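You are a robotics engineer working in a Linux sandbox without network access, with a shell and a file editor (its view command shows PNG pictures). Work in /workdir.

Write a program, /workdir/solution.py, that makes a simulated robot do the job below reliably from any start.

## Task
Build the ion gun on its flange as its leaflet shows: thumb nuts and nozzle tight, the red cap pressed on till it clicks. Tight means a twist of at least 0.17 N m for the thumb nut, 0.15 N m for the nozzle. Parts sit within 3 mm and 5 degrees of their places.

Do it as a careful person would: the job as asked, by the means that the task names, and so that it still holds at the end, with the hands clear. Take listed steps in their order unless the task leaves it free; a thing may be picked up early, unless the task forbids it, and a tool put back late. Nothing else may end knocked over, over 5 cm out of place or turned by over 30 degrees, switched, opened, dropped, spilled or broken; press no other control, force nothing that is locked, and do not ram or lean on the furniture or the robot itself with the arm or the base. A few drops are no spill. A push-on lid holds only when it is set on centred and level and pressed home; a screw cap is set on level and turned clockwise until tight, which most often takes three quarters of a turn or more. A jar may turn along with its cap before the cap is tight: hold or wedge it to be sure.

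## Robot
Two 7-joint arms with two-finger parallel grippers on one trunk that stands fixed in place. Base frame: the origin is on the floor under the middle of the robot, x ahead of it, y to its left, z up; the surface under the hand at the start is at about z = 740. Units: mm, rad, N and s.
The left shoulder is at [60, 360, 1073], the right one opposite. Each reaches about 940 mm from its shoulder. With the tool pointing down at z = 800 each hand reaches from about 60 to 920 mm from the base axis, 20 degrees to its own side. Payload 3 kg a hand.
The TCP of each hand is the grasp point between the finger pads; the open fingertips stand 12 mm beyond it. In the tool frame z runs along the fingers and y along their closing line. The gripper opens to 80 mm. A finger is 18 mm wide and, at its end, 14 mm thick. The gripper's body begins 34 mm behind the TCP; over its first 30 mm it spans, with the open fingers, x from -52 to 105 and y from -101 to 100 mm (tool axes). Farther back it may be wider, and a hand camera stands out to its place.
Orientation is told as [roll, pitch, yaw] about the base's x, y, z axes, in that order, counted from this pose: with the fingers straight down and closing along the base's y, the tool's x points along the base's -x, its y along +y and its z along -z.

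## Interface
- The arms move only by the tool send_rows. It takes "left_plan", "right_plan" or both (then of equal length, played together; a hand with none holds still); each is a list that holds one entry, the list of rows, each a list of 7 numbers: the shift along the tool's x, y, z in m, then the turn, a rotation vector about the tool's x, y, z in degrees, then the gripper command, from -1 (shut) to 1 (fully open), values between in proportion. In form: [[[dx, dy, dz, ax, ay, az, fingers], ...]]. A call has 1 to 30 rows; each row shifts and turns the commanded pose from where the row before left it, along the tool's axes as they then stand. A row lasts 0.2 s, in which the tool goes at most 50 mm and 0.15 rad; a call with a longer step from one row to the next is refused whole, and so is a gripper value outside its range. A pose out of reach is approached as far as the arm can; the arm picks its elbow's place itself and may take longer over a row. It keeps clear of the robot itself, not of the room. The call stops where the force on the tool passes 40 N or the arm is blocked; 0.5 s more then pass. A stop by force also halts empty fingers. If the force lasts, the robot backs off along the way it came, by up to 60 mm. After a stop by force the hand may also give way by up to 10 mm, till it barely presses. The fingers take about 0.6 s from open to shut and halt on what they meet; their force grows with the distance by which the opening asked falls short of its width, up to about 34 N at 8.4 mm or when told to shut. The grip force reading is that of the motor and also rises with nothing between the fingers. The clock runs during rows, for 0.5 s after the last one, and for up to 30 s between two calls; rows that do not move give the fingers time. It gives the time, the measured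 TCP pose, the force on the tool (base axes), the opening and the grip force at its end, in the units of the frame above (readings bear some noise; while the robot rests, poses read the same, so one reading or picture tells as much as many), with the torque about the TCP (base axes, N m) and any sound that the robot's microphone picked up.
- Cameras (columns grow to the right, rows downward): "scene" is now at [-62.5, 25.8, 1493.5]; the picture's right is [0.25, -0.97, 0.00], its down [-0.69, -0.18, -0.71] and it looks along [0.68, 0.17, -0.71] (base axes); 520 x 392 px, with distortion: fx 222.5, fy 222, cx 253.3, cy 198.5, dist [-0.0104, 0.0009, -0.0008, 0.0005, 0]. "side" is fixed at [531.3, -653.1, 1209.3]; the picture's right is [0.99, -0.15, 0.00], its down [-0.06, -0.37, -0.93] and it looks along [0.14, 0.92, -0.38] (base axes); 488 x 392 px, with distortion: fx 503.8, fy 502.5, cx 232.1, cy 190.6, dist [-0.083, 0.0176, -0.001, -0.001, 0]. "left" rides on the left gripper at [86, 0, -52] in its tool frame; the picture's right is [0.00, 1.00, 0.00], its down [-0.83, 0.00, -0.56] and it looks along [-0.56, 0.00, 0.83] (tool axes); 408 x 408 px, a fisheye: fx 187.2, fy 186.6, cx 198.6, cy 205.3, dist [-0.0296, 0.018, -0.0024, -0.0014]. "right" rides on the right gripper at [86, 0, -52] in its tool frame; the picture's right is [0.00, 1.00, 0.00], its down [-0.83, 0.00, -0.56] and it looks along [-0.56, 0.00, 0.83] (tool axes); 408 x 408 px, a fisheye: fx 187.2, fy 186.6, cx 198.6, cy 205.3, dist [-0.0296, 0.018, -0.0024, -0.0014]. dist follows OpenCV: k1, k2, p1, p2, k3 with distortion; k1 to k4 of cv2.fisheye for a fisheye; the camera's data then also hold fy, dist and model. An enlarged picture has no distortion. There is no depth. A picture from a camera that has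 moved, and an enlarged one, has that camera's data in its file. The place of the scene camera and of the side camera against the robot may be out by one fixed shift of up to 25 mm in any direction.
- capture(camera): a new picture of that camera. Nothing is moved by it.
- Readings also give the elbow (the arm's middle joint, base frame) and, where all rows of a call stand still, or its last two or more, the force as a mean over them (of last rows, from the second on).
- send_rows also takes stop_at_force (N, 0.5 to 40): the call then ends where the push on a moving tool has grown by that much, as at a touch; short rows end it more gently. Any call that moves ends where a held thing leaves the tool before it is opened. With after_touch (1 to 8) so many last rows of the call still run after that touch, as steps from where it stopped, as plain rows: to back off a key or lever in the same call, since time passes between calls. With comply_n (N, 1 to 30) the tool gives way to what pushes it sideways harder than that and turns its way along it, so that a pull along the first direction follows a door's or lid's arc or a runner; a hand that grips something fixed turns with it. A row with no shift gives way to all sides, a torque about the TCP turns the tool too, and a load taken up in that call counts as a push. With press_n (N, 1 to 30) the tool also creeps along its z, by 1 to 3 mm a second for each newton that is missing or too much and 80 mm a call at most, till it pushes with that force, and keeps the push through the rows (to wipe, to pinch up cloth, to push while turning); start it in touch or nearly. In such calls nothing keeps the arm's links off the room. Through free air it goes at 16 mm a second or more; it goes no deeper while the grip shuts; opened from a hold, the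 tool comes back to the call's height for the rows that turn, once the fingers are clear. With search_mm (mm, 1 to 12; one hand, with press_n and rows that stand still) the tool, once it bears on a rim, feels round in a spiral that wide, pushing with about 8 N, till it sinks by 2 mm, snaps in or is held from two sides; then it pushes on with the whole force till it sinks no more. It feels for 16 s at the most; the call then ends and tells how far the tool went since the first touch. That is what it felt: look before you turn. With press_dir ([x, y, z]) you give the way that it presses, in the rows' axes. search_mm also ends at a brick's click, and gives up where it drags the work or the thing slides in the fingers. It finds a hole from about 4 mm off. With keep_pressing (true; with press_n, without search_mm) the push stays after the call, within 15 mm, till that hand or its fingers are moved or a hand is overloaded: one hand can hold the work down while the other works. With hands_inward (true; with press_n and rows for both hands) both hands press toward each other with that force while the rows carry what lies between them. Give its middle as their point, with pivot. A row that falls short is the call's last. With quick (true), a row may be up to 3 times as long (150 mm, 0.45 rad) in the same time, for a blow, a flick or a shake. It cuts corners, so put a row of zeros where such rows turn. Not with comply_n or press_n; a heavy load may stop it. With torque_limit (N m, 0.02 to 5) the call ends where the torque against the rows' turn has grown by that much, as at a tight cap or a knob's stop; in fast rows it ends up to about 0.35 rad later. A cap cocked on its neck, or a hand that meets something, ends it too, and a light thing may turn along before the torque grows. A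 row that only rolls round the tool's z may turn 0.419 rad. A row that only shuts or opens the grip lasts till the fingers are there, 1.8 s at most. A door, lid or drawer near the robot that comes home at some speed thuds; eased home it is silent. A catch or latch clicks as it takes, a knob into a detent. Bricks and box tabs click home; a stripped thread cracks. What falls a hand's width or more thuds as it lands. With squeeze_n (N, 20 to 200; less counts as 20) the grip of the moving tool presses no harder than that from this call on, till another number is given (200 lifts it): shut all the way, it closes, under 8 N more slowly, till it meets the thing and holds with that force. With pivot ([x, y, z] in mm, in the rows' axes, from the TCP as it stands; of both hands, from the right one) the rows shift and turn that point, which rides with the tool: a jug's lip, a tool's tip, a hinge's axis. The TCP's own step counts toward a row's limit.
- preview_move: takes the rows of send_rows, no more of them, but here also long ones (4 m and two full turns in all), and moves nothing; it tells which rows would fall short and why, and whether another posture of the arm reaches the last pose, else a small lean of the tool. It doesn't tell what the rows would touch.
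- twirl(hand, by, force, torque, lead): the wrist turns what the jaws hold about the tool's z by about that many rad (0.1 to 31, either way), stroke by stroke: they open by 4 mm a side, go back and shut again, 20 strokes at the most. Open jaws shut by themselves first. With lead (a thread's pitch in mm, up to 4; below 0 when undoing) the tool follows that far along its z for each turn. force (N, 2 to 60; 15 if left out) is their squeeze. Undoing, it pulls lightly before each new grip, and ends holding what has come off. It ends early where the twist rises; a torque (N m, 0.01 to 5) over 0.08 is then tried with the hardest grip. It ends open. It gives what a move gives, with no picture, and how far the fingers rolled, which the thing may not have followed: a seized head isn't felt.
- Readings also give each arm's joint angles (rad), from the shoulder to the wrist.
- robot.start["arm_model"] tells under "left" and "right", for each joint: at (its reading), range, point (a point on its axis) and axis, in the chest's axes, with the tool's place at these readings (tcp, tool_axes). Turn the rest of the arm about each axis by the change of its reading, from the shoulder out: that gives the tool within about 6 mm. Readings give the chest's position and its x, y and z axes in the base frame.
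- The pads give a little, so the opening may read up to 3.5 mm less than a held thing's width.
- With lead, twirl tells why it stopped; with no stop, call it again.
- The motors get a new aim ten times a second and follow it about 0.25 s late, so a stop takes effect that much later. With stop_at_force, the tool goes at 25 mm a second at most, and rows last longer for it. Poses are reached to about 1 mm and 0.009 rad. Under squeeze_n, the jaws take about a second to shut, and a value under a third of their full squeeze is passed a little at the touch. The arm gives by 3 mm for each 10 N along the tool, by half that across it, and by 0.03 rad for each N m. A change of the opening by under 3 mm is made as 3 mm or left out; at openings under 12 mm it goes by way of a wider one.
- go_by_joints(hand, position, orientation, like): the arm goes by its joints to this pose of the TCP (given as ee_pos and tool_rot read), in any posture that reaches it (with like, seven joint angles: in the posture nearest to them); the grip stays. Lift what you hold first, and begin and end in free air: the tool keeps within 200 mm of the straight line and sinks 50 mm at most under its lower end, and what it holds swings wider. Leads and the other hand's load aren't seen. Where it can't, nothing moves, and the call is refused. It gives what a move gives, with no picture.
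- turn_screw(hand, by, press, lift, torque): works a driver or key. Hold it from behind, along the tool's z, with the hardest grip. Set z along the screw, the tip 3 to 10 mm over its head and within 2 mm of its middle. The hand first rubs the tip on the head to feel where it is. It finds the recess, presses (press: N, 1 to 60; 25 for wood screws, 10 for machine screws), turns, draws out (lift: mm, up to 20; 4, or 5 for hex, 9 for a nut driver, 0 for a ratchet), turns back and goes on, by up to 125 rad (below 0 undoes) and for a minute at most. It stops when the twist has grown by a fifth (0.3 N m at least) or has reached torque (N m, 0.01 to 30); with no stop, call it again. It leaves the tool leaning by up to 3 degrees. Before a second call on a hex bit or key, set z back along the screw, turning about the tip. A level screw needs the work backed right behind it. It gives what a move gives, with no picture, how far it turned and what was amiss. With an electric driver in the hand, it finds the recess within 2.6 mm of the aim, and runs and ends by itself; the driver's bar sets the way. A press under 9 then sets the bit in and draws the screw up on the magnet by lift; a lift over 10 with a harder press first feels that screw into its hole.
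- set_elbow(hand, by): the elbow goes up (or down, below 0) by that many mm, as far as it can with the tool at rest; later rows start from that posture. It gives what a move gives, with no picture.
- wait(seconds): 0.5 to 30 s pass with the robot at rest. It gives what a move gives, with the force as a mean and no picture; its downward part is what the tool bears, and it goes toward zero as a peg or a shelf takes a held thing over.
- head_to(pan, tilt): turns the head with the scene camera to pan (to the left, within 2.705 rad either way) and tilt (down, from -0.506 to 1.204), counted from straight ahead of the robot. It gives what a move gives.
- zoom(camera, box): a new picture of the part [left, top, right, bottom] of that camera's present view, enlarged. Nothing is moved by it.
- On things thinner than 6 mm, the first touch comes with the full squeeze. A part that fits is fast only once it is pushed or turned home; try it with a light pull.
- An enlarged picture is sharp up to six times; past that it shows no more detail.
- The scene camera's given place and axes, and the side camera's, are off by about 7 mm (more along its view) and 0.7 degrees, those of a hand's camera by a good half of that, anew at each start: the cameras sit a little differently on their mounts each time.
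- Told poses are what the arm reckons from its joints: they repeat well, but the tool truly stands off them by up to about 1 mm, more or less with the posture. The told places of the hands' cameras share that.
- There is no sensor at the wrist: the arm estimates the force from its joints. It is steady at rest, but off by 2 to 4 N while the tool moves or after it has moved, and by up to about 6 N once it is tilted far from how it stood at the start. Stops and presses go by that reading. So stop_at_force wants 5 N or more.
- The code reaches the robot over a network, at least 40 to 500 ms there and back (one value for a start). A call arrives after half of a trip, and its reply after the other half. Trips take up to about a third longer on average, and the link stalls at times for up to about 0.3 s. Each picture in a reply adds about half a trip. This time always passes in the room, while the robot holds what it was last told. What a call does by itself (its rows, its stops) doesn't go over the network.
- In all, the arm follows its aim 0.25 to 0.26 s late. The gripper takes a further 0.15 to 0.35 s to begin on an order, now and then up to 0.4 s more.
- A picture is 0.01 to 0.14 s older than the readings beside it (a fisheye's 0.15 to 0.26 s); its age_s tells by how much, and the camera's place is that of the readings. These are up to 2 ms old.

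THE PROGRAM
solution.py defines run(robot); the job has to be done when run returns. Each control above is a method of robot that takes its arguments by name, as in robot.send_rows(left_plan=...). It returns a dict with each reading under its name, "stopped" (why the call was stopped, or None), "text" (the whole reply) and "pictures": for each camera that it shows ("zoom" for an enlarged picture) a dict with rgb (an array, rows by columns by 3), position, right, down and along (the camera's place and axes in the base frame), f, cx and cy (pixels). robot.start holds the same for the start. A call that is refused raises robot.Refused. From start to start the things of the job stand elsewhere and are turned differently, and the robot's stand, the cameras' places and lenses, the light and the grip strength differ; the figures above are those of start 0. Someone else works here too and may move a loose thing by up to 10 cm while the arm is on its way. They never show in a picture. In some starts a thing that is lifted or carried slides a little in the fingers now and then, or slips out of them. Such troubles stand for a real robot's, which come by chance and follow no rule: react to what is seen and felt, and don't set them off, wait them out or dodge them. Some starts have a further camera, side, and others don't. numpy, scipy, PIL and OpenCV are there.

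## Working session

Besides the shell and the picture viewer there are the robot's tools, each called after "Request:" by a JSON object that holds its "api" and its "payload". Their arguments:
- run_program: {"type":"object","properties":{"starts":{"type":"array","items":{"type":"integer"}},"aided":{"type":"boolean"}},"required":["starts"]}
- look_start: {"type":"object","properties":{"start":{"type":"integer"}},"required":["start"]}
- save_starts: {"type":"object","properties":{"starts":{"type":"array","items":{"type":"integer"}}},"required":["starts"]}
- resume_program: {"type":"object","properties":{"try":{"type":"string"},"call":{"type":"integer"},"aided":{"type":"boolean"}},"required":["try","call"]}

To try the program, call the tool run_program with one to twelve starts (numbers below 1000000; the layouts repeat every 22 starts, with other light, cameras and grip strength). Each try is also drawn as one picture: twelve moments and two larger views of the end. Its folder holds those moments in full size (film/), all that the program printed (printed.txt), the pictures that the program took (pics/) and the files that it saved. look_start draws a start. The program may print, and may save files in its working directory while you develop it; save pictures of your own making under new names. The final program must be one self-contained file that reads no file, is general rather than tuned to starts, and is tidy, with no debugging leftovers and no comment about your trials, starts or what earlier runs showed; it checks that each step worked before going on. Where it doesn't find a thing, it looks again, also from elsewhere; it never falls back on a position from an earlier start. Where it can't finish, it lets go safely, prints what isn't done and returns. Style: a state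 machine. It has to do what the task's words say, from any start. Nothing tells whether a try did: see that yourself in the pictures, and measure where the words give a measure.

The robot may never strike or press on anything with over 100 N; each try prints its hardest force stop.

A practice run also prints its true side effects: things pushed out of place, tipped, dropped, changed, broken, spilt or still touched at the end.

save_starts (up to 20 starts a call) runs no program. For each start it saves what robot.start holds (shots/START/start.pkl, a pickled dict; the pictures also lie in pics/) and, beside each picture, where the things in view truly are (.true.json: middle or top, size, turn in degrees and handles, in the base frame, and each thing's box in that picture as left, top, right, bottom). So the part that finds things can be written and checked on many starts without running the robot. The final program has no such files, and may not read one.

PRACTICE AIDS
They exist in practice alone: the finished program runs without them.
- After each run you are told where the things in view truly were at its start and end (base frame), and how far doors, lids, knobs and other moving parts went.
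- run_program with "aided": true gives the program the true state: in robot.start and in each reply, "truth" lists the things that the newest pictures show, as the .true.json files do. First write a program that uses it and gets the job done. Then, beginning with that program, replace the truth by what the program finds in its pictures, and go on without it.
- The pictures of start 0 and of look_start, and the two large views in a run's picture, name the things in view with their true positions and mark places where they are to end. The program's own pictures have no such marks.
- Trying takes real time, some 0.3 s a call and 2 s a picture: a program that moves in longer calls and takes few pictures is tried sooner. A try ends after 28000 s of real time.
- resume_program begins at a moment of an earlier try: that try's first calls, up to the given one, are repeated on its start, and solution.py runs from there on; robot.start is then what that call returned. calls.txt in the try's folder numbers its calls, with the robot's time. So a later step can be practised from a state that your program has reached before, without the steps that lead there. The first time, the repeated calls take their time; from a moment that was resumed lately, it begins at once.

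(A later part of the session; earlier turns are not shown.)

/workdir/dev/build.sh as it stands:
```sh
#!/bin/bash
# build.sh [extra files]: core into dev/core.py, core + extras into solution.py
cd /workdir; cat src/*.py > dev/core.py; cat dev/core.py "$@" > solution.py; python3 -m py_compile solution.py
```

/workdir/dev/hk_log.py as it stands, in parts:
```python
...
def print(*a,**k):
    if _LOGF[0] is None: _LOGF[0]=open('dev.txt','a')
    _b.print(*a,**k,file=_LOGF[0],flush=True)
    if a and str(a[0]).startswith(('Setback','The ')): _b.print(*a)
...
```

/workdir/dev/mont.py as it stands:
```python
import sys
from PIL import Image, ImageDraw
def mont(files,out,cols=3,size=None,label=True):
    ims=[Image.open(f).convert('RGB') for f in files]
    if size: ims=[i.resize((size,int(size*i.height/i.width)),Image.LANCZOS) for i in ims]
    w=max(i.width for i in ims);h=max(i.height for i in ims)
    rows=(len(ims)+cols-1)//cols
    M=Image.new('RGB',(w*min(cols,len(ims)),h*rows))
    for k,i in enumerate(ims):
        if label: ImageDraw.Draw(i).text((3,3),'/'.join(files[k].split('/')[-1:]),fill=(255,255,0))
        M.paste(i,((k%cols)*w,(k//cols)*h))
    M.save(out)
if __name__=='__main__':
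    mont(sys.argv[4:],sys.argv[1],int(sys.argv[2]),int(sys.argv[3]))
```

View /tmp/m.png

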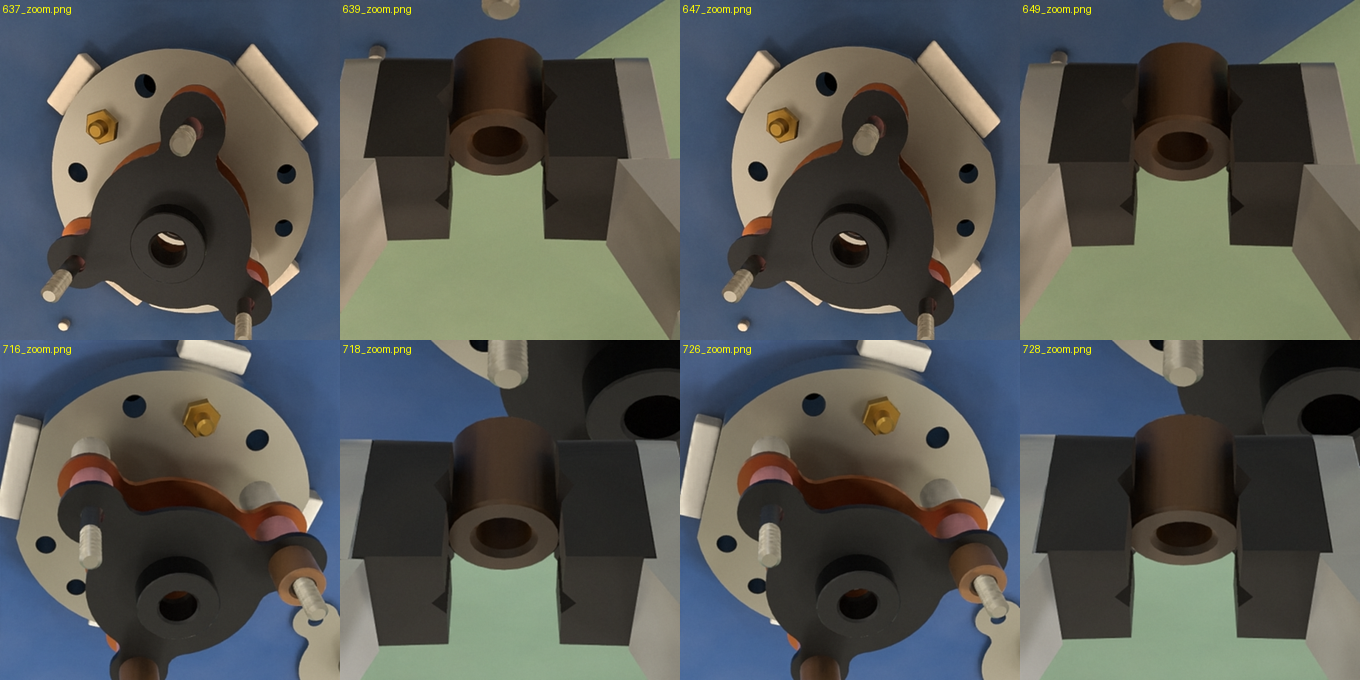

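View /tmp/e.png

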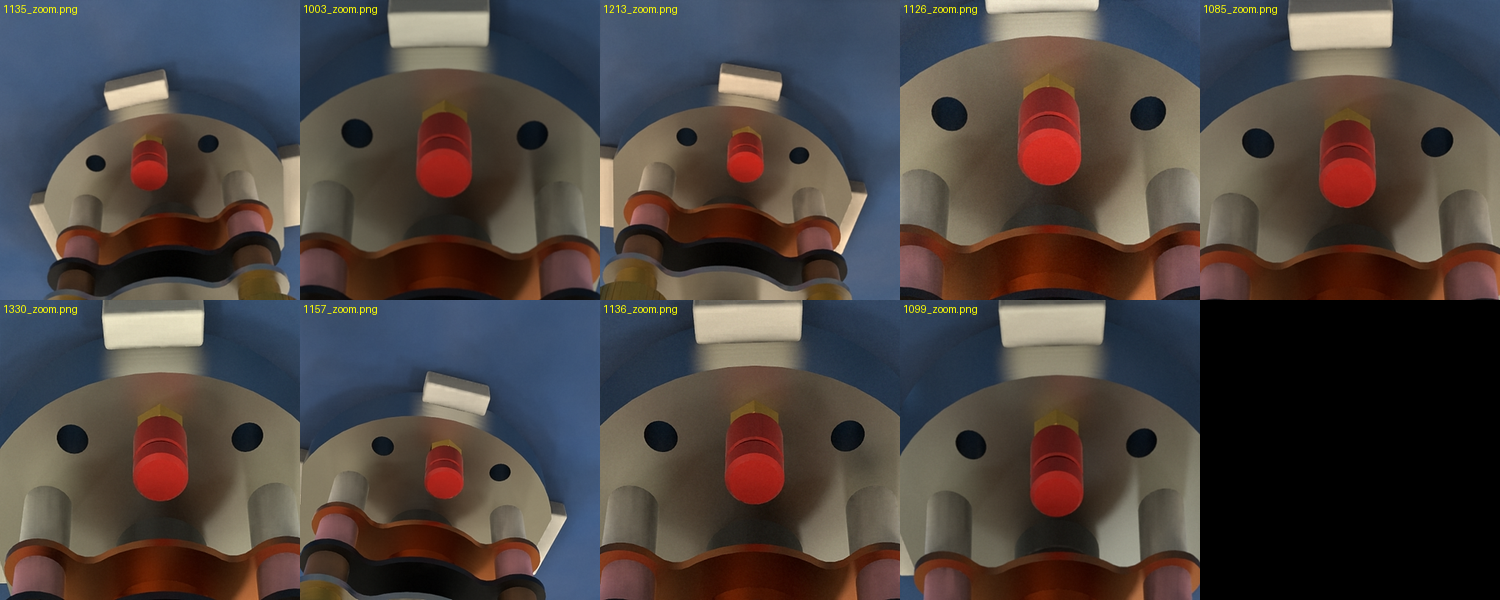

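Request:
{"api": "run_program", "payload": {"starts": [100,110,111,112,113,114,115,116,117,118]}}

```text
start 100: the program ran to its end; ended at 1878 s after 1003 calls; force stops 0; side effects: none; picture: runs/032_start100/film.png
truly, at the start (base frame, mm): ring magnet middle [598.0, 158.0, 753.0], turned 84.0 degrees; cathode middle [743.0, 383.0, 757.0], turned -160.0 degrees; long spacer middle [688.0, 174.0, 764.0], turned 21.0 degrees; long spacer middle [612.0, 202.0, 764.0], turned -37.0 degrees; long spacer middle [875.0, -99.0, 752.0], turned 118.0 degrees; anode plate middle [662.0, 414.0, 758.0], turned -76.0 degrees; medium spacer middle [581.0, 48.0, 748.0], turned 10.0 degrees; medium spacer middle [595.0, -38.0, 760.0], turned 110.0 degrees; medium spacer middle [785.0, -103.0, 760.0], turned 54.0 degrees; extractor plate middle [834.0, 325.0, 758.0], turned -96.0 degrees; short spacer middle [591.0, -91.0, 758.0], turned -172.0 degrees; short spacer middle [685.0, -86.0, 758.0], turned -42.0 degrees; short spacer middle [747.0, -198.0, 758.0], turned -134.0 degrees; front plate middle [817.0, 206.0, 758.0], turned -96.0 degrees; aperture insert middle [761.0, 289.0, 759.0], turned 105.0 degrees; thumb nut middle [816.0, -239.0, 750.0], turned -167.0 degrees
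truly, at the end (base frame, mm): ring magnet middle [734.0, 90.0, 775.0], turned 142.0 degrees; cathode middle [734.0, 89.0, 785.0], turned -167.0 degrees; long spacer middle [771.0, 85.0, 782.0], turned 15.0 degrees; long spacer middle [720.0, 125.0, 782.0], turned -40.0 degrees; long spacer middle [710.0, 59.0, 782.0], turned 6.0 degrees; anode plate middle [744.0, 88.0, 801.0], turned -98.0 degrees; medium spacer middle [711.0, 59.0, 804.0], turned 30.0 degrees; medium spacer middle [771.0, 85.0, 804.0], turned 101.0 degrees; medium spacer middle [720.0, 125.0, 804.0], turned 68.0 degrees; extractor plate middle [744.0, 89.0, 818.0], turned -97.0 degrees; short spacer middle [711.0, 60.0, 821.0], turned -177.0 degrees; short spacer middle [719.0, 125.0, 821.0], turned 25.0 degrees; short spacer middle [771.0, 85.0, 821.0], turned -177.0 degrees; front plate middle [744.0, 89.0, 834.0], turned -98.0 degrees; aperture insert middle [734.0, 90.0, 842.0], turned 98.0 degrees; thumb nut middle [711.0, 59.0, 840.0], turned 167.0 degrees
Fitted: ring magnet
Fitted: cathode
Fitted: long spacer
Fitted: long spacer
Fitted: long spacer
Fitted: anode plate
Fitted: medium spacer
Fitted: medium spacer
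Fitted: medium spacer
Fitted: extractor plate
Fitted: short spacer
Fitted: short spacer
Fitted: short spacer
Fitted: front plate
Fitted: thumb nut
Fitted: thumb nut
Fitted: thumb nut
Fitted: aperture insert
Fitted: nozzle
Fitted: red cap
The ion gun is built.

start 110: the program ran to its end; ended at 1359 s after 955 calls; force stops 0; side effects: none; picture: runs/032_start110/film.png
truly, at the start (base frame, mm): ring magnet middle [565.0, 434.0, 757.0], turned -24.0 degrees; cathode middle [641.0, 311.0, 757.0], turned 114.0 degrees; long spacer middle [652.0, 85.0, 764.0], turned 168.0 degrees; long spacer middle [561.0, 364.0, 764.0], turned 175.0 degrees; long spacer middle [778.0, 68.0, 764.0], turned 18.0 degrees; anode plate middle [660.0, 426.0, 759.0], turned 10.0 degrees; medium spacer middle [686.0, 351.0, 760.0], turned -69.0 degrees; medium spacer middle [604.0, 306.0, 760.0], turned 40.0 degrees; medium spacer middle [808.0, 74.0, 760.0], turned 153.0 degrees; extractor plate middle [767.0, 478.0, 758.0], turned -90.0 degrees; short spacer middle [661.0, -33.0, 758.0], turned 157.0 degrees; short spacer middle [583.0, 51.0, 758.0], turned -89.0 degrees; front plate middle [762.0, 358.0, 758.0], turned -90.0 degrees; aperture insert middle [577.0, 487.0, 759.0], turned -175.0 degrees; thumb nut middle [660.0, -85.0, 750.0], turned -66.0 degrees; thumb nut middle [696.0, 17.0, 762.0], turned 167.0 degrees
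truly, at the end (base frame, mm): ring magnet middle [693.0, 232.0, 775.0], turned -10.0 degrees; cathode middle [693.0, 233.0, 785.0], turned 83.0 degrees; long spacer middle [730.0, 232.0, 782.0], turned 167.0 degrees; long spacer middle [674.0, 265.0, 782.0], turned 164.0 degrees; long spacer middle [673.0, 200.0, 782.0], turned 11.0 degrees; anode plate middle [688.0, 240.0, 801.0], turned 29.0 degrees; medium spacer middle [731.0, 232.0, 804.0], turned -86.0 degrees; medium spacer middle [674.0, 266.0, 804.0], turned 41.0 degrees; medium spacer middle [673.0, 200.0, 804.0], turned -175.0 degrees; extractor plate middle [702.0, 232.0, 819.0], turned -91.0 degrees; short spacer middle [675.0, 266.0, 821.0], turned 155.0 degrees; short spacer middle [731.0, 232.0, 821.0], turned -60.0 degrees; short spacer middle [673.0, 200.0, 821.0], turned 40.0 degrees; front plate middle [703.0, 232.0, 834.0], turned -91.0 degrees; aperture insert middle [693.0, 233.0, 842.0], turned -176.0 degrees; thumb nut middle [731.0, 232.0, 840.0], turned -104.0 degrees
Fitted: ring magnet
Fitted: cathode
Fitted: long spacer
Fitted: long spacer
Setback: the long spacer is not seen where it was
Fitted: long spacer
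Fitted: anode plate
Fitted: medium spacer
Fitted: medium spacer
Fitted: medium spacer
Fitted: extractor plate
Fitted: short spacer
Fitted: short spacer
Fitted: short spacer
Fitted: front plate
Fitted: thumb nut
Fitted: thumb nut
Fitted: thumb nut
Fitted: aperture insert
Fitted: nozzle
Fitted: red cap
The ion gun is built.

start 111: the program ran to its end; ended at 1498 s after 1078 calls; force stops 0; side effects: none; picture: runs/032_start111/film.png
truly, at the start (base frame, mm): ring magnet middle [619.0, 267.0, 757.0], turned 90.0 degrees; cathode middle [594.0, 95.0, 757.0], turned 128.0 degrees; long spacer middle [564.0, 19.0, 752.0], turned -157.0 degrees; long spacer middle [668.0, 271.0, 764.0], turned 94.0 degrees; long spacer middle [808.0, -60.0, 764.0], turned -23.0 degrees; anode plate middle [526.0, 364.0, 755.0], turned 52.0 degrees; medium spacer middle [549.0, 186.0, 748.0], turned -123.0 degrees; medium spacer middle [621.0, 35.0, 760.0], turned 127.0 degrees; extractor plate middle [750.0, 369.0, 758.0], turned -84.0 degrees; short spacer middle [677.0, -146.0, 758.0], turned -66.0 degrees; short spacer middle [609.0, -168.0, 758.0], turned 73.0 degrees; short spacer middle [759.0, -272.0, 746.0], turned 90.0 degrees; front plate middle [757.0, 249.0, 758.0], turned -84.0 degrees; aperture insert middle [668.0, 447.0, 747.0], turned -118.0 degrees; thumb nut middle [788.0, -230.0, 750.0], turned -102.0 degrees; thumb nut middle [852.0, -86.0, 762.0], turned -118.0 degrees
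truly, at the end (base frame, mm): ring magnet middle [699.0, 119.0, 775.0], turned 34.0 degrees; cathode middle [699.0, 119.0, 785.0], turned 72.0 degrees; long spacer middle [679.0, 150.0, 782.0], turned -152.0 degrees; long spacer middle [737.0, 121.0, 782.0], turned 82.0 degrees; long spacer middle [683.0, 84.0, 782.0], turned -25.0 degrees; anode plate middle [694.0, 126.0, 801.0], turned 34.0 degrees; medium spacer middle [737.0, 121.0, 804.0], turned -125.0 degrees; medium spacer middle [678.0, 150.0, 804.0], turned 141.0 degrees; medium spacer middle [683.0, 84.0, 804.0], turned 43.0 degrees; extractor plate middle [709.0, 120.0, 818.0], turned -86.0 degrees; short spacer middle [737.0, 122.0, 821.0], turned -50.0 degrees; short spacer middle [679.0, 150.0, 821.0], turned 63.0 degrees; short spacer middle [683.0, 84.0, 821.0], turned 94.0 degrees; front plate middle [709.0, 119.0, 834.0], turned -86.0 degrees; aperture insert middle [699.0, 118.0, 842.0], turned -100.0 degrees; thumb nut middle [737.0, 121.0, 840.0], turned 47.0 degrees
Fitted: ring magnet
Fitted: cathode
Fitted: long spacer
Fitted: long spacer
Fitted: long spacer
Fitted: anode plate
Fitted: medium spacer
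Fitted: medium spacer
Fitted: medium spacer
Fitted: extractor plate
Fitted: short spacer
Fitted: short spacer
Fitted: short spacer
Fitted: front plate
Fitted: thumb nut
Fitted: thumb nut
Fitted: thumb nut
Fitted: aperture insert
Fitted: nozzle
Fitted: red cap
The ion gun is built.

start 112: the program ran to its end; ended at 1479 s after 1071 calls; force stops 0; side effects: none; picture: runs/032_start112/film.png
truly, at the start (base frame, mm): ring magnet middle [663.0, 360.0, 745.0], turned -142.0 degrees; cathode middle [611.0, 149.0, 757.0], turned -124.0 degrees; long spacer middle [698.0, 162.0, 764.0], turned 66.0 degrees; long spacer middle [655.0, 196.0, 764.0], turned 43.0 degrees; long spacer middle [870.0, -123.0, 752.0], turned 101.0 degrees; anode plate middle [651.0, 279.0, 759.0], turned -91.0 degrees; medium spacer middle [626.0, -40.0, 760.0], turned 118.0 degrees; medium spacer middle [551.0, -141.0, 746.0], turned -89.0 degrees; medium spacer middle [818.0, -156.0, 760.0], turned 154.0 degrees; extractor plate middle [776.0, 278.0, 758.0], turned -91.0 degrees; short spacer middle [696.0, -271.0, 758.0], turned -121.0 degrees; short spacer middle [607.0, -267.0, 758.0], turned -29.0 degrees; short spacer middle [820.0, -189.0, 758.0], turned 96.0 degrees; front plate middle [769.0, 158.0, 758.0], turned -91.0 degrees; aperture insert middle [581.0, 334.0, 759.0], turned 121.0 degrees; thumb nut middle [751.0, -325.0, 750.0], turned -130.0 degrees
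truly, at the end (base frame, mm): ring magnet middle [698.0, 34.0, 775.0], turned -117.0 degrees; cathode middle [699.0, 34.0, 785.0], turned -126.0 degrees; long spacer middle [736.0, 33.0, 782.0], turned 68.0 degrees; long spacer middle [681.0, 68.0, 782.0], turned 41.0 degrees; long spacer middle [678.0, 1.0, 782.0], turned 99.0 degrees; anode plate middle [708.0, 34.0, 801.0], turned -92.0 degrees; medium spacer middle [736.0, 33.0, 804.0], turned 72.0 degrees; medium spacer middle [678.0, 1.0, 804.0], turned 119.0 degrees; medium spacer middle [681.0, 67.0, 804.0], turned 152.0 degrees; extractor plate middle [708.0, 34.0, 819.0], turned -92.0 degrees; short spacer middle [736.0, 33.0, 821.0], turned -119.0 degrees; short spacer middle [678.0, 2.0, 821.0], turned -32.0 degrees; short spacer middle [680.0, 67.0, 821.0], turned 96.0 degrees; front plate middle [708.0, 33.0, 834.0], turned -93.0 degrees; aperture insert middle [698.0, 34.0, 842.0], turned 117.0 degrees; thumb nut middle [678.0, 2.0, 840.0], turned -72.0 degrees
Fitted: ring magnet
Fitted: cathode
Fitted: long spacer
Fitted: long spacer
Fitted: long spacer
Fitted: anode plate
Fitted: medium spacer
Fitted: medium spacer
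Fitted: medium spacer
Setback: the left hand was stopped: stopped in row 4 (left hand): the held thing left the tool; the commanded pose is now the measured one
The extractor plate has slipped out of the fingers.
Fitted: extractor plate
Fitted: short spacer
Fitted: short spacer
Fitted: short spacer
Fitted: front plate
Fitted: thumb nut
Fitted: thumb nut
Fitted: thumb nut
Fitted: aperture insert
Fitted: nozzle
Fitted: red cap
The ion gun is built.

start 113: the program ran to its end; ended at 1584 s after 1128 calls; force stops 0; side effects: none; picture: runs/032_start113/film.png
truly, at the start (base frame, mm): ring magnet middle [683.0, 231.0, 757.0], turned 109.0 degrees; cathode middle [646.0, 118.0, 757.0], turned 6.0 degrees; long spacer middle [563.0, -159.0, 752.0], turned -50.0 degrees; long spacer middle [705.0, 280.0, 764.0], turned 173.0 degrees; long spacer middle [841.0, -91.0, 764.0], turned 118.0 degrees; anode plate middle [646.0, 347.0, 759.0], turned 179.0 degrees; medium spacer middle [597.0, -42.0, 760.0], turned 151.0 degrees; medium spacer middle [570.0, -79.0, 748.0], turned 138.0 degrees; medium spacer middle [802.0, -55.0, 760.0], turned -95.0 degrees; extractor plate middle [829.0, 342.0, 758.0], turned -95.0 degrees; short spacer middle [874.0, -155.0, 746.0], turned 49.0 degrees; short spacer middle [627.0, -159.0, 758.0], turned -152.0 degrees; short spacer middle [819.0, -277.0, 746.0], turned -15.0 degrees; front plate middle [813.0, 223.0, 758.0], turned -95.0 degrees; aperture insert middle [682.0, 433.0, 747.0], turned 4.0 degrees; thumb nut middle [820.0, -258.0, 750.0], turned 62.0 degrees
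truly, at the end (base frame, mm): ring magnet middle [732.0, 105.0, 775.0], turned 56.0 degrees; cathode middle [732.0, 105.0, 785.0], turned -75.0 degrees; long spacer middle [717.0, 140.0, 782.0], turned -60.0 degrees; long spacer middle [769.0, 101.0, 782.0], turned 148.0 degrees; long spacer middle [709.0, 75.0, 782.0], turned 102.0 degrees; anode plate middle [726.0, 98.0, 801.0], turned 143.0 degrees; medium spacer middle [769.0, 101.0, 804.0], turned 144.0 degrees; medium spacer middle [709.0, 75.0, 804.0], turned 136.0 degrees; medium spacer middle [717.0, 141.0, 804.0], turned -98.0 degrees; extractor plate middle [741.0, 104.0, 818.0], turned -97.0 degrees; short spacer middle [769.0, 101.0, 821.0], turned 65.0 degrees; short spacer middle [716.0, 140.0, 821.0], turned -158.0 degrees; short spacer middle [708.0, 75.0, 821.0], turned -21.0 degrees; front plate middle [741.0, 104.0, 834.0], turned -97.0 degrees; aperture insert middle [732.0, 105.0, 842.0], turned 28.0 degrees; thumb nut middle [709.0, 75.0, 840.0], turned 113.0 degrees
Setback: the ring magnet is not seen where it was
Fitted: ring magnet
Fitted: cathode
Fitted: long spacer
Fitted: long spacer
Fitted: long spacer
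Fitted: anode plate
Fitted: medium spacer
Fitted: medium spacer
Fitted: medium spacer
Fitted: extractor plate
Fitted: short spacer
Fitted: short spacer
Fitted: short spacer
Fitted: front plate
Fitted: thumb nut
Fitted: thumb nut
Fitted: thumb nut
Fitted: aperture insert
Fitted: nozzle
Fitted: red cap
The ion gun is built.

start 114: the program ran to its end; ended at 1581 s after 1037 calls; force stops 0; side effects: none; picture: runs/032_start114/film.png
truly, at the start (base frame, mm): ring magnet middle [709.0, 217.0, 757.0], turned 12.0 degrees; cathode middle [562.0, 117.0, 745.0], turned 16.0 degrees; long spacer middle [650.0, -63.0, 764.0], turned -33.0 degrees; long spacer middle [708.0, 172.0, 764.0], turned 102.0 degrees; long spacer middle [793.0, -42.0, 764.0], turned -91.0 degrees; anode plate middle [630.0, 385.0, 758.0], turned 112.0 degrees; medium spacer middle [559.0, -21.0, 748.0], turned -21.0 degrees; medium spacer middle [583.0, 216.0, 760.0], turned 109.0 degrees; medium spacer middle [806.0, -114.0, 760.0], turned -112.0 degrees; extractor plate middle [792.0, 309.0, 758.0], turned -91.0 degrees; short spacer middle [850.0, -243.0, 746.0], turned 173.0 degrees; short spacer middle [855.0, -206.0, 746.0], turned 124.0 degrees; short spacer middle [618.0, -239.0, 758.0], turned -137.0 degrees; front plate middle [784.0, 189.0, 758.0], turned -91.0 degrees; aperture insert middle [609.0, -25.0, 759.0], turned 38.0 degrees; thumb nut middle [850.0, -135.0, 750.0], turned -30.0 degrees
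truly, at the end (base frame, mm): ring magnet middle [711.0, 65.0, 775.0], turned -5.0 degrees; cathode middle [710.0, 65.0, 785.0], turned -47.0 degrees; long spacer middle [693.0, 99.0, 782.0], turned -34.0 degrees; long spacer middle [749.0, 64.0, 782.0], turned 100.0 degrees; long spacer middle [690.0, 34.0, 782.0], turned -83.0 degrees; anode plate middle [706.0, 74.0, 801.0], turned 27.0 degrees; medium spacer middle [689.0, 34.0, 804.0], turned 6.0 degrees; medium spacer middle [748.0, 63.0, 804.0], turned 107.0 degrees; medium spacer middle [693.0, 99.0, 804.0], turned -115.0 degrees; extractor plate middle [721.0, 65.0, 818.0], turned -93.0 degrees; short spacer middle [690.0, 34.0, 821.0], turned 174.0 degrees; short spacer middle [693.0, 99.0, 821.0], turned 123.0 degrees; short spacer middle [748.0, 64.0, 821.0], turned -109.0 degrees; front plate middle [720.0, 65.0, 834.0], turned -93.0 degrees; aperture insert middle [710.0, 66.0, 842.0], turned 50.0 degrees; thumb nut middle [690.0, 34.0, 840.0], turned -90.0 degrees
Fitted: ring magnet
Fitted: cathode
Fitted: long spacer
Fitted: long spacer
Fitted: long spacer
Fitted: anode plate
Fitted: medium spacer
Setback: the medium spacer is not seen where it was
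Fitted: medium spacer
Fitted: medium spacer
Fitted: extractor plate
Fitted: short spacer
Fitted: short spacer
Fitted: short spacer
Fitted: front plate
Fitted: thumb nut
Fitted: thumb nut
Fitted: thumb nut
Fitted: aperture insert
Fitted: nozzle
Fitted: red cap
The ion gun is built.

start 115: the program ran to its end; ended at 1548 s after 1032 calls; force stops 0; side effects: none; picture: runs/032_start115/film.png
truly, at the start (base frame, mm): ring magnet middle [590.0, 130.0, 757.0], turned 139.0 degrees; cathode middle [554.0, 421.0, 757.0], turned 170.0 degrees; long spacer middle [664.0, 23.0, 764.0], turned -105.0 degrees; long spacer middle [647.0, 249.0, 764.0], turned -87.0 degrees; long spacer middle [804.0, 34.0, 764.0], turned -84.0 degrees; anode plate middle [625.0, 335.0, 759.0], turned 5.0 degrees; medium spacer middle [608.0, 47.0, 760.0], turned -16.0 degrees; medium spacer middle [606.0, 246.0, 760.0], turned -104.0 degrees; medium spacer middle [786.0, -11.0, 760.0], turned -3.0 degrees; extractor plate middle [757.0, 381.0, 758.0], turned -84.0 degrees; short spacer middle [715.0, -69.0, 758.0], turned 172.0 degrees; short spacer middle [603.0, -84.0, 758.0], turned 106.0 degrees; short spacer middle [780.0, -68.0, 758.0], turned 0.0 degrees; front plate middle [765.0, 261.0, 758.0], turned -84.0 degrees; aperture insert middle [589.0, 174.0, 759.0], turned 172.0 degrees; thumb nut middle [605.0, -141.0, 762.0], turned -33.0 degrees
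truly, at the end (base frame, mm): ring magnet middle [709.0, 129.0, 775.0], turned 128.0 degrees; cathode middle [709.0, 129.0, 785.0], turned -125.0 degrees; long spacer middle [746.0, 132.0, 782.0], turned -99.0 degrees; long spacer middle [692.0, 95.0, 782.0], turned -83.0 degrees; long spacer middle [686.0, 161.0, 782.0], turned -131.0 degrees; anode plate middle [702.0, 137.0, 801.0], turned 35.0 degrees; medium spacer middle [686.0, 161.0, 804.0], turned -41.0 degrees; medium spacer middle [692.0, 96.0, 804.0], turned -115.0 degrees; medium spacer middle [746.0, 133.0, 804.0], turned 8.0 degrees; extractor plate middle [718.0, 131.0, 819.0], turned -85.0 degrees; short spacer middle [687.0, 161.0, 821.0], turned 171.0 degrees; short spacer middle [692.0, 96.0, 821.0], turned 110.0 degrees; short spacer middle [746.0, 133.0, 821.0], turned -37.0 degrees; front plate middle [717.0, 131.0, 834.0], turned -85.0 degrees; aperture insert middle [708.0, 129.0, 842.0], turned 176.0 degrees; thumb nut middle [746.0, 133.0, 840.0], turned -61.0 degrees
Fitted: ring magnet
Fitted: cathode
Fitted: long spacer
Fitted: long spacer
Fitted: long spacer
Fitted: anode plate
Fitted: medium spacer
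Fitted: medium spacer
Fitted: medium spacer
Fitted: extractor plate
Fitted: short spacer
Fitted: short spacer
Fitted: short spacer
Fitted: front plate
Fitted: thumb nut
Fitted: thumb nut
Fitted: thumb nut
Fitted: aperture insert
Fitted: nozzle
Fitted: red cap
The ion gun is built.

start 116: the program ran to its end; ended at 1720 s after 1085 calls; force stops 1, the hardest at 49 N; side effects: none; picture: runs/032_start116/film.png
truly, at the start (base frame, mm): ring magnet middle [610.0, 274.0, 757.0], turned -66.0 degrees; cathode middle [598.0, 225.0, 757.0], turned -167.0 degrees; long spacer middle [601.0, 16.0, 764.0], turned -16.0 degrees; long spacer middle [574.0, -138.0, 764.0], turned -44.0 degrees; long spacer middle [818.0, -166.0, 764.0], turned -116.0 degrees; anode plate middle [688.0, 228.0, 759.0], turned -108.0 degrees; medium spacer middle [568.0, 13.0, 748.0], turned 164.0 degrees; medium spacer middle [545.0, -242.0, 748.0], turned -52.0 degrees; medium spacer middle [783.0, -148.0, 760.0], turned -95.0 degrees; extractor plate middle [805.0, 249.0, 758.0], turned -95.0 degrees; short spacer middle [698.0, -324.0, 746.0], turned -175.0 degrees; short spacer middle [779.0, -317.0, 746.0], turned -97.0 degrees; short spacer middle [554.0, -301.0, 746.0], turned 147.0 degrees; front plate middle [790.0, 130.0, 758.0], turned -95.0 degrees; aperture insert middle [676.0, 350.0, 748.0], turned -178.0 degrees; thumb nut middle [645.0, -175.0, 762.0], turned -124.0 degrees
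truly, at the end (base frame, mm): ring magnet middle [711.0, 11.0, 775.0], turned -42.0 degrees; cathode middle [710.0, 11.0, 785.0], turned -144.0 degrees; long spacer middle [748.0, 7.0, 782.0], turned -22.0 degrees; long spacer middle [695.0, 46.0, 782.0], turned -50.0 degrees; long spacer middle [688.0, -20.0, 782.0], turned -130.0 degrees; anode plate middle [720.0, 10.0, 801.0], turned -96.0 degrees; medium spacer middle [688.0, -19.0, 804.0], turned 72.0 degrees; medium spacer middle [695.0, 46.0, 804.0], turned -52.0 degrees; medium spacer middle [748.0, 7.0, 804.0], turned -101.0 degrees; extractor plate middle [720.0, 10.0, 819.0], turned -96.0 degrees; short spacer middle [687.0, -19.0, 821.0], turned -168.0 degrees; short spacer middle [748.0, 7.0, 821.0], turned -55.0 degrees; short spacer middle [695.0, 46.0, 821.0], turned 168.0 degrees; front plate middle [720.0, 10.0, 834.0], turned -96.0 degrees; aperture insert middle [710.0, 11.0, 842.0], turned 136.0 degrees; thumb nut middle [748.0, 7.0, 840.0], turned -169.0 degrees
Fitted: ring magnet
Fitted: cathode
Fitted: long spacer
Fitted: long spacer
Fitted: long spacer
Setback: the left hand was stopped: stopped in row 4 (left hand): the held thing left the tool; the commanded pose is now the measured one
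The anode plate has slipped out of the fingers.
Fitted: anode plate
Fitted: medium spacer
Fitted: medium spacer
Fitted: medium spacer
Fitted: extractor plate
Fitted: short spacer
Fitted: short spacer
Fitted: short spacer
Fitted: front plate
Fitted: thumb nut
Fitted: thumb nut
Fitted: thumb nut
Fitted: aperture insert
Fitted: nozzle
Fitted: red cap
The ion gun is built.

start 117: the program ran to its end; ended at 1592 s after 1084 calls; force stops 0; side effects: none; picture: runs/032_start117/film.png
truly, at the start (base frame, mm): ring magnet middle [554.0, 44.0, 754.0], turned 107.0 degrees; cathode middle [647.0, 331.0, 757.0], turned 62.0 degrees; long spacer middle [543.0, -27.0, 746.0], turned 98.0 degrees; long spacer middle [687.0, 270.0, 764.0], turned 131.0 degrees; long spacer middle [782.0, -55.0, 764.0], turned -176.0 degrees; anode plate middle [541.0, 412.0, 756.0], turned 45.0 degrees; medium spacer middle [597.0, 70.0, 760.0], turned 164.0 degrees; medium spacer middle [577.0, 233.0, 760.0], turned 135.0 degrees; medium spacer middle [867.0, -70.0, 748.0], turned -20.0 degrees; extractor plate middle [757.0, 358.0, 758.0], turned -88.0 degrees; short spacer middle [593.0, -201.0, 758.0], turned -115.0 degrees; short spacer middle [679.0, -163.0, 758.0], turned -153.0 degrees; short spacer middle [851.0, -213.0, 746.0], turned -16.0 degrees; front plate middle [757.0, 238.0, 758.0], turned -88.0 degrees; aperture insert middle [539.0, 149.0, 747.0], turned -71.0 degrees; thumb nut middle [783.0, -219.0, 750.0], turned 135.0 degrees
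truly, at the end (base frame, mm): ring magnet middle [692.0, 110.0, 775.0], turned 158.0 degrees; cathode middle [692.0, 110.0, 785.0], turned 63.0 degrees; long spacer middle [674.0, 77.0, 782.0], turned -100.0 degrees; long spacer middle [672.0, 143.0, 782.0], turned 137.0 degrees; long spacer middle [730.0, 111.0, 782.0], turned -174.0 degrees; anode plate middle [687.0, 118.0, 801.0], turned 31.0 degrees; medium spacer middle [730.0, 111.0, 804.0], turned 165.0 degrees; medium spacer middle [672.0, 143.0, 804.0], turned 166.0 degrees; medium spacer middle [673.0, 77.0, 804.0], turned -48.0 degrees; extractor plate middle [702.0, 110.0, 819.0], turned -89.0 degrees; short spacer middle [674.0, 77.0, 821.0], turned -99.0 degrees; short spacer middle [729.0, 110.0, 821.0], turned -132.0 degrees; short spacer middle [673.0, 143.0, 821.0], turned -18.0 degrees; front plate middle [701.0, 110.0, 834.0], turned -89.0 degrees; aperture insert middle [692.0, 110.0, 842.0], turned -130.0 degrees; thumb nut middle [673.0, 77.0, 840.0], turned 96.0 degrees
Fitted: ring magnet
Fitted: cathode
Fitted: long spacer
Fitted: long spacer
Fitted: long spacer
Fitted: anode plate
Fitted: medium spacer
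Fitted: medium spacer
Fitted: medium spacer
Fitted: extractor plate
Fitted: short spacer
Setback: the right hand was stopped: it fell short
Fitted: short spacer
Fitted: short spacer
Fitted: front plate
Fitted: thumb nut
Fitted: thumb nut
Fitted: thumb nut
Fitted: aperture insert
Fitted: nozzle
Fitted: red cap
The ion gun is built.

start 118: the program ran to its end; ended at 1586 s after 1011 calls; force stops 0; side effects: none; picture: runs/032_start118/film.png
truly, at the start (base frame, mm): ring magnet middle [659.0, 136.0, 757.0], turned -86.0 degrees; cathode middle [714.0, 190.0, 757.0], turned -164.0 degrees; long spacer middle [750.0, -118.0, 764.0], turned -127.0 degrees; long spacer middle [586.0, -35.0, 764.0], turned -179.0 degrees; long spacer middle [788.0, -104.0, 764.0], turned -17.0 degrees; anode plate middle [679.0, 299.0, 759.0], turned -95.0 degrees; medium spacer middle [573.0, 215.0, 746.0], turned 85.0 degrees; medium spacer middle [629.0, -49.0, 760.0], turned -123.0 degrees; medium spacer middle [839.0, -131.0, 748.0], turned 86.0 degrees; extractor plate middle [803.0, 288.0, 758.0], turned -95.0 degrees; short spacer middle [806.0, -259.0, 758.0], turned 39.0 degrees; short spacer middle [822.0, -306.0, 746.0], turned 63.0 degrees; short spacer middle [648.0, -289.0, 746.0], turned -42.0 degrees; front plate middle [789.0, 169.0, 758.0], turned -95.0 degrees; aperture insert middle [562.0, 107.0, 748.0], turned -31.0 degrees; thumb nut middle [532.0, -246.0, 752.0], turned 18.0 degrees
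truly, at the end (base frame, mm): ring magnet middle [709.0, 50.0, 775.0], turned -92.0 degrees; cathode middle [709.0, 50.0, 785.0], turned 175.0 degrees; long spacer middle [747.0, 47.0, 782.0], turned -130.0 degrees; long spacer middle [694.0, 85.0, 782.0], turned 175.0 degrees; long spacer middle [687.0, 19.0, 782.0], turned -22.0 degrees; anode plate middle [719.0, 49.0, 801.0], turned -96.0 degrees; medium spacer middle [686.0, 19.0, 804.0], turned 35.0 degrees; medium spacer middle [747.0, 46.0, 804.0], turned -130.0 degrees; medium spacer middle [694.0, 85.0, 804.0], turned 84.0 degrees; extractor plate middle [719.0, 49.0, 818.0], turned -96.0 degrees; short spacer middle [686.0, 19.0, 821.0], turned 20.0 degrees; short spacer middle [747.0, 47.0, 821.0], turned 97.0 degrees; short spacer middle [694.0, 85.0, 821.0], turned -49.0 degrees; front plate middle [719.0, 49.0, 834.0], turned -97.0 degrees; aperture insert middle [709.0, 50.0, 842.0], turned 51.0 degrees; thumb nut middle [687.0, 20.0, 840.0], turned 56.0 degrees
Fitted: ring magnet
Fitted: cathode
Fitted: long spacer
Fitted: long spacer
Fitted: long spacer
Fitted: anode plate
Fitted: medium spacer
Fitted: medium spacer
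Fitted: medium spacer
Fitted: extractor plate
Fitted: short spacer
Fitted: short spacer
Fitted: short spacer
Fitted: front plate
Fitted: thumb nut
Fitted: thumb nut
Fitted: thumb nut
Fitted: aperture insert
Fitted: nozzle
Fitted: red cap
The ion gun is built.
```

```bash
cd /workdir
cat > /tmp/seq.py <<'EOF'
import re,glob,os,sys
for run in sys.argv[1:]:
    L=[l.split() for l in open(f'/workdir/runs/{run}/calls.txt')]
    seq=''.join(l[3][0] for l in L); T=[float(l[1]) for l in L]
    print(run)
    for m in list(re.finditer('(?=(pszsz(s+)))',seq)):
        i=m.start()+4; n=len(m.group(2))
        print(i+2,' '.join('%.1f'%(T[k]-T[k-1]) for k in range(i+1,i+1+n)))
    print('takes',' | '.join(f'{m.start()+3}: '+' '.join('%.1f'%(T[k]-T[k-1]) for k in range(m.start()+2,m.start()+6)) for m in re.finditer('(?=szssssps)',seq)))
EOF
python3 /tmp/seq.py 032_start116 029_start54
cd runs; python3 ../dev/mont.py /tmp/e.png 5 300 $(for s in 100 110 111 112 113 114 115 116 117 118; do ls 032_start$s/pics/*_zoom.png | sort -V | tail -1; done)
```

```text
032_start116
126 1.6 3.4 1.9 1.3 1.5 1.7
155 1.6 3.4 1.8 1.6 1.6 1.7
193 1.6 1.4 4.3 1.6 1.5 1.6
222 1.6 1.3 4.3 1.4 1.5 1.5
253 1.6 1.3 4.3 1.3 1.6 1.5
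312 1.6 1.3 3.7 1.4 1.5 1.5
344 1.6 1.3 3.5 1.4 1.5 1.5
398 1.6 1.3 3.5 1.3 1.7 1.5
452 1.6 1.3 3.5 1.4 1.5 1.5
484 1.6 1.4 2.7 1.9 1.5 1.6
515 1.7 1.3 2.7 1.7 1.5 1.5
544 1.6 1.3 2.8 1.6 1.6 1.5
598 1.6 1.3 2.7 1.4 1.5 1.5
630 1.6 1.4 2.1 1.3 1.5 1.5
662 1.6 1.3 1.7
722 1.6 1.7 1.7
839 1.6 1.6 1.7
930 1.7 1.7 1.5 1.6 1.5 1.4
1011 1.6 1.6 1.8
1061 1.6 4.6 1.7 1.5 1.3 1.4 1.3 1.4 1.3 1.6 1.1 1.5 1.8
takes 117: 2.2 1.4 1.5 1.7 | 146: 2.2 1.5 1.5 1.8 | 184: 2.4 1.3 1.5 1.8 | 213: 2.4 1.3 1.6 1.7 | 244: 2.4 1.1 1.5 1.7 | 303: 2.3 1.9 1.5 1.7 | 335: 2.4 1.3 1.6 1.7 | 364: 2.4 1.4 1.5 1.9 | 389: 2.5 1.3 1.5 1.8 | 418: 2.5 1.3 1.5 2.0 | 443: 2.4 1.5 1.6 1.7 | 475: 2.2 1.2 1.5 1.7 | 506: 2.3 1.3 1.6 1.9 | 535: 2.3 1.3 1.5 1.9 | 564: 2.3 1.4 1.5 2.0 | 589: 2.3 1.3 1.6 1.7 | 621: 2.3 1.2 1.5 1.7 | 653: 2.2 1.4 1.5 1.7 | 713: 2.2 1.3 1.6 1.7 | 780: 2.6 1.5 1.5 2.0 | 805: 2.7 1.3 1.6 1.7 | 830: 2.3 1.3 1.6 1.7 | 896: 2.4 1.4 1.5 1.9 | 921: 2.2 1.2 1.5 1.7 | 952: 2.6 1.3 1.6 1.7 | 977: 2.6 1.4 1.5 1.7 | 1002: 2.5 1.3 1.6 1.7 | 1052: 2.3 1.1 1.5 2.0
029_start54
127 1.4 3.3 1.6 1.4 1.4 1.6
156 1.4 3.3 1.5 1.5 1.4 1.5
185 1.3 1.2 4.2 1.4 1.4 1.4
214 1.4 1.1 4.2 1.5 1.3 1.4
252 1.3 1.2 4.2 1.2 1.3 1.4
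283 1.4 1.2 3.6 1.1 1.4 1.4
324 1.4 1.2 3.3 1.5 1.4 1.4
362 1.4 1.1 3.4 1.2 1.3 1.4
400 1.4 1.2 3.3 1.5 1.3 1.4
431 1.4 1.2 2.6 1.5 1.3 1.4
462 1.3 1.2 2.6 1.5 1.3 1.4
491 1.3 1.2 2.6 1.1 1.4 1.4
520 1.4 1.1 2.6 1.5 1.3 1.4
552 1.4 1.2 1.9 1.2 1.4 1.3
584 1.5 1.4 1.5
651 1.4 1.4 1.6
718 1.4 1.4 1.6
803 1.4 1.5 1.4 1.1 1.4 1.1
857 1.3 1.5 1.6
908 1.4 4.4 1.6 6.2 1.2 1.3 1.2 1.2 1.1 1.4 1.6 1.3 1.6
takes 118: 2.1 1.0 1.4 1.5 | 147: 2.0 1.2 1.3 1.6 | 176: 2.1 1.2 1.3 1.6 | 205: 2.2 1.1 1.4 1.6 | 243: 2.1 1.2 1.4 1.5 | 274: 2.1 1.6 1.4 1.6 | 315: 2.1 1.2 1.4 1.6 | 353: 2.2 1.0 1.3 1.6 | 391: 2.1 1.2 1.4 1.7 | 422: 2.0 1.2 1.4 1.5 | 453: 2.1 1.2 1.4 1.5 | 482: 2.0 1.2 1.4 1.5 | 511: 2.1 1.1 1.4 1.6 | 543: 2.0 1.2 1.4 1.6 | 575: 2.0 1.2 1.4 1.5 | 642: 2.0 1.2 1.3 1.8 | 709: 2.0 1.2 1.4 1.5 | 769: 2.2 1.1 1.4 1.8 | 794: 2.0 1.1 1.3 1.6 | 823: 2.4 1.2 1.4 1.7 | 848: 2.3 1.1 1.4 1.6 | 899: 2.2 1.2 1.3 1.6
```

View /tmp/e.png

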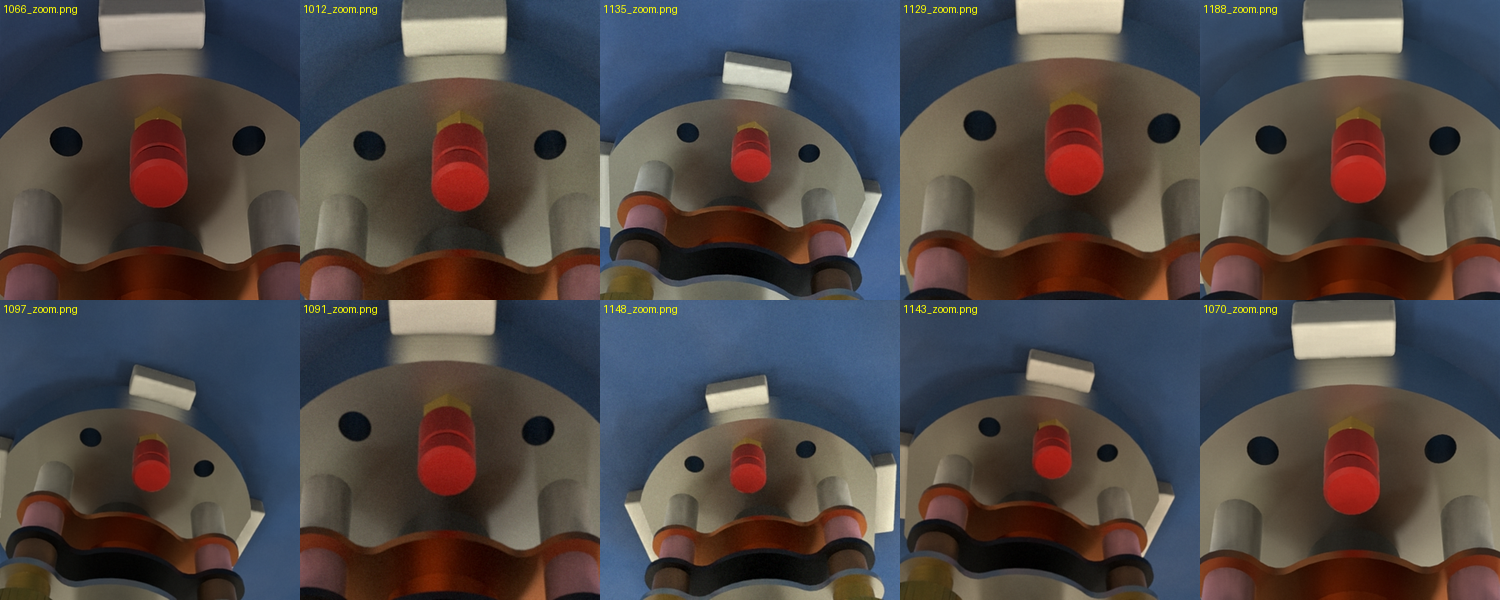

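View /workdir/runs/032_start116/film.png

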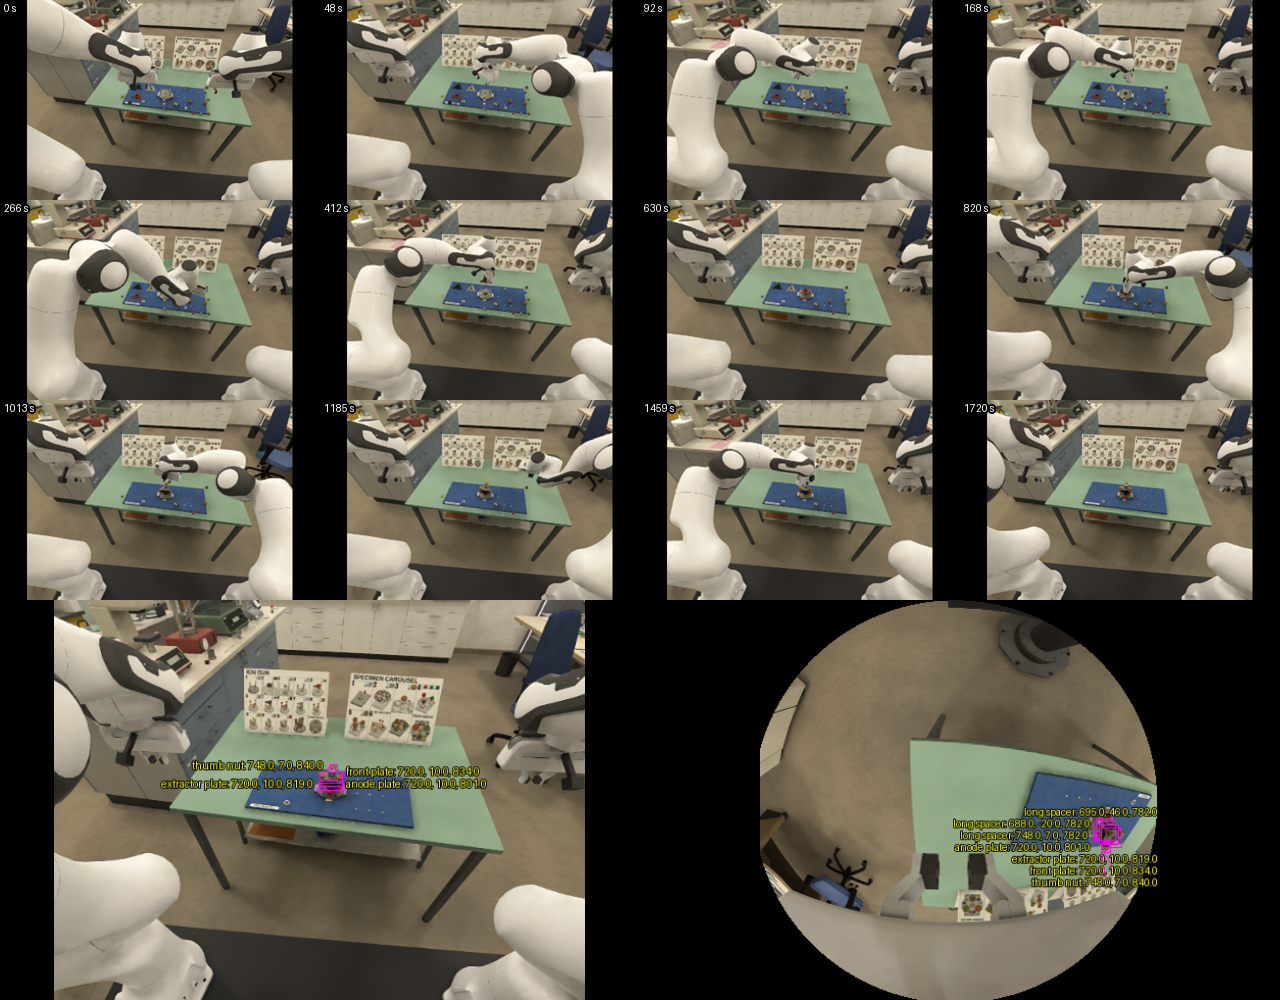

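```bash
cd /workdir; dev/build.sh dev/hk_dev.py dev/hk_log.py; wc -l solution.py
```

```text
2173 solution.py
```

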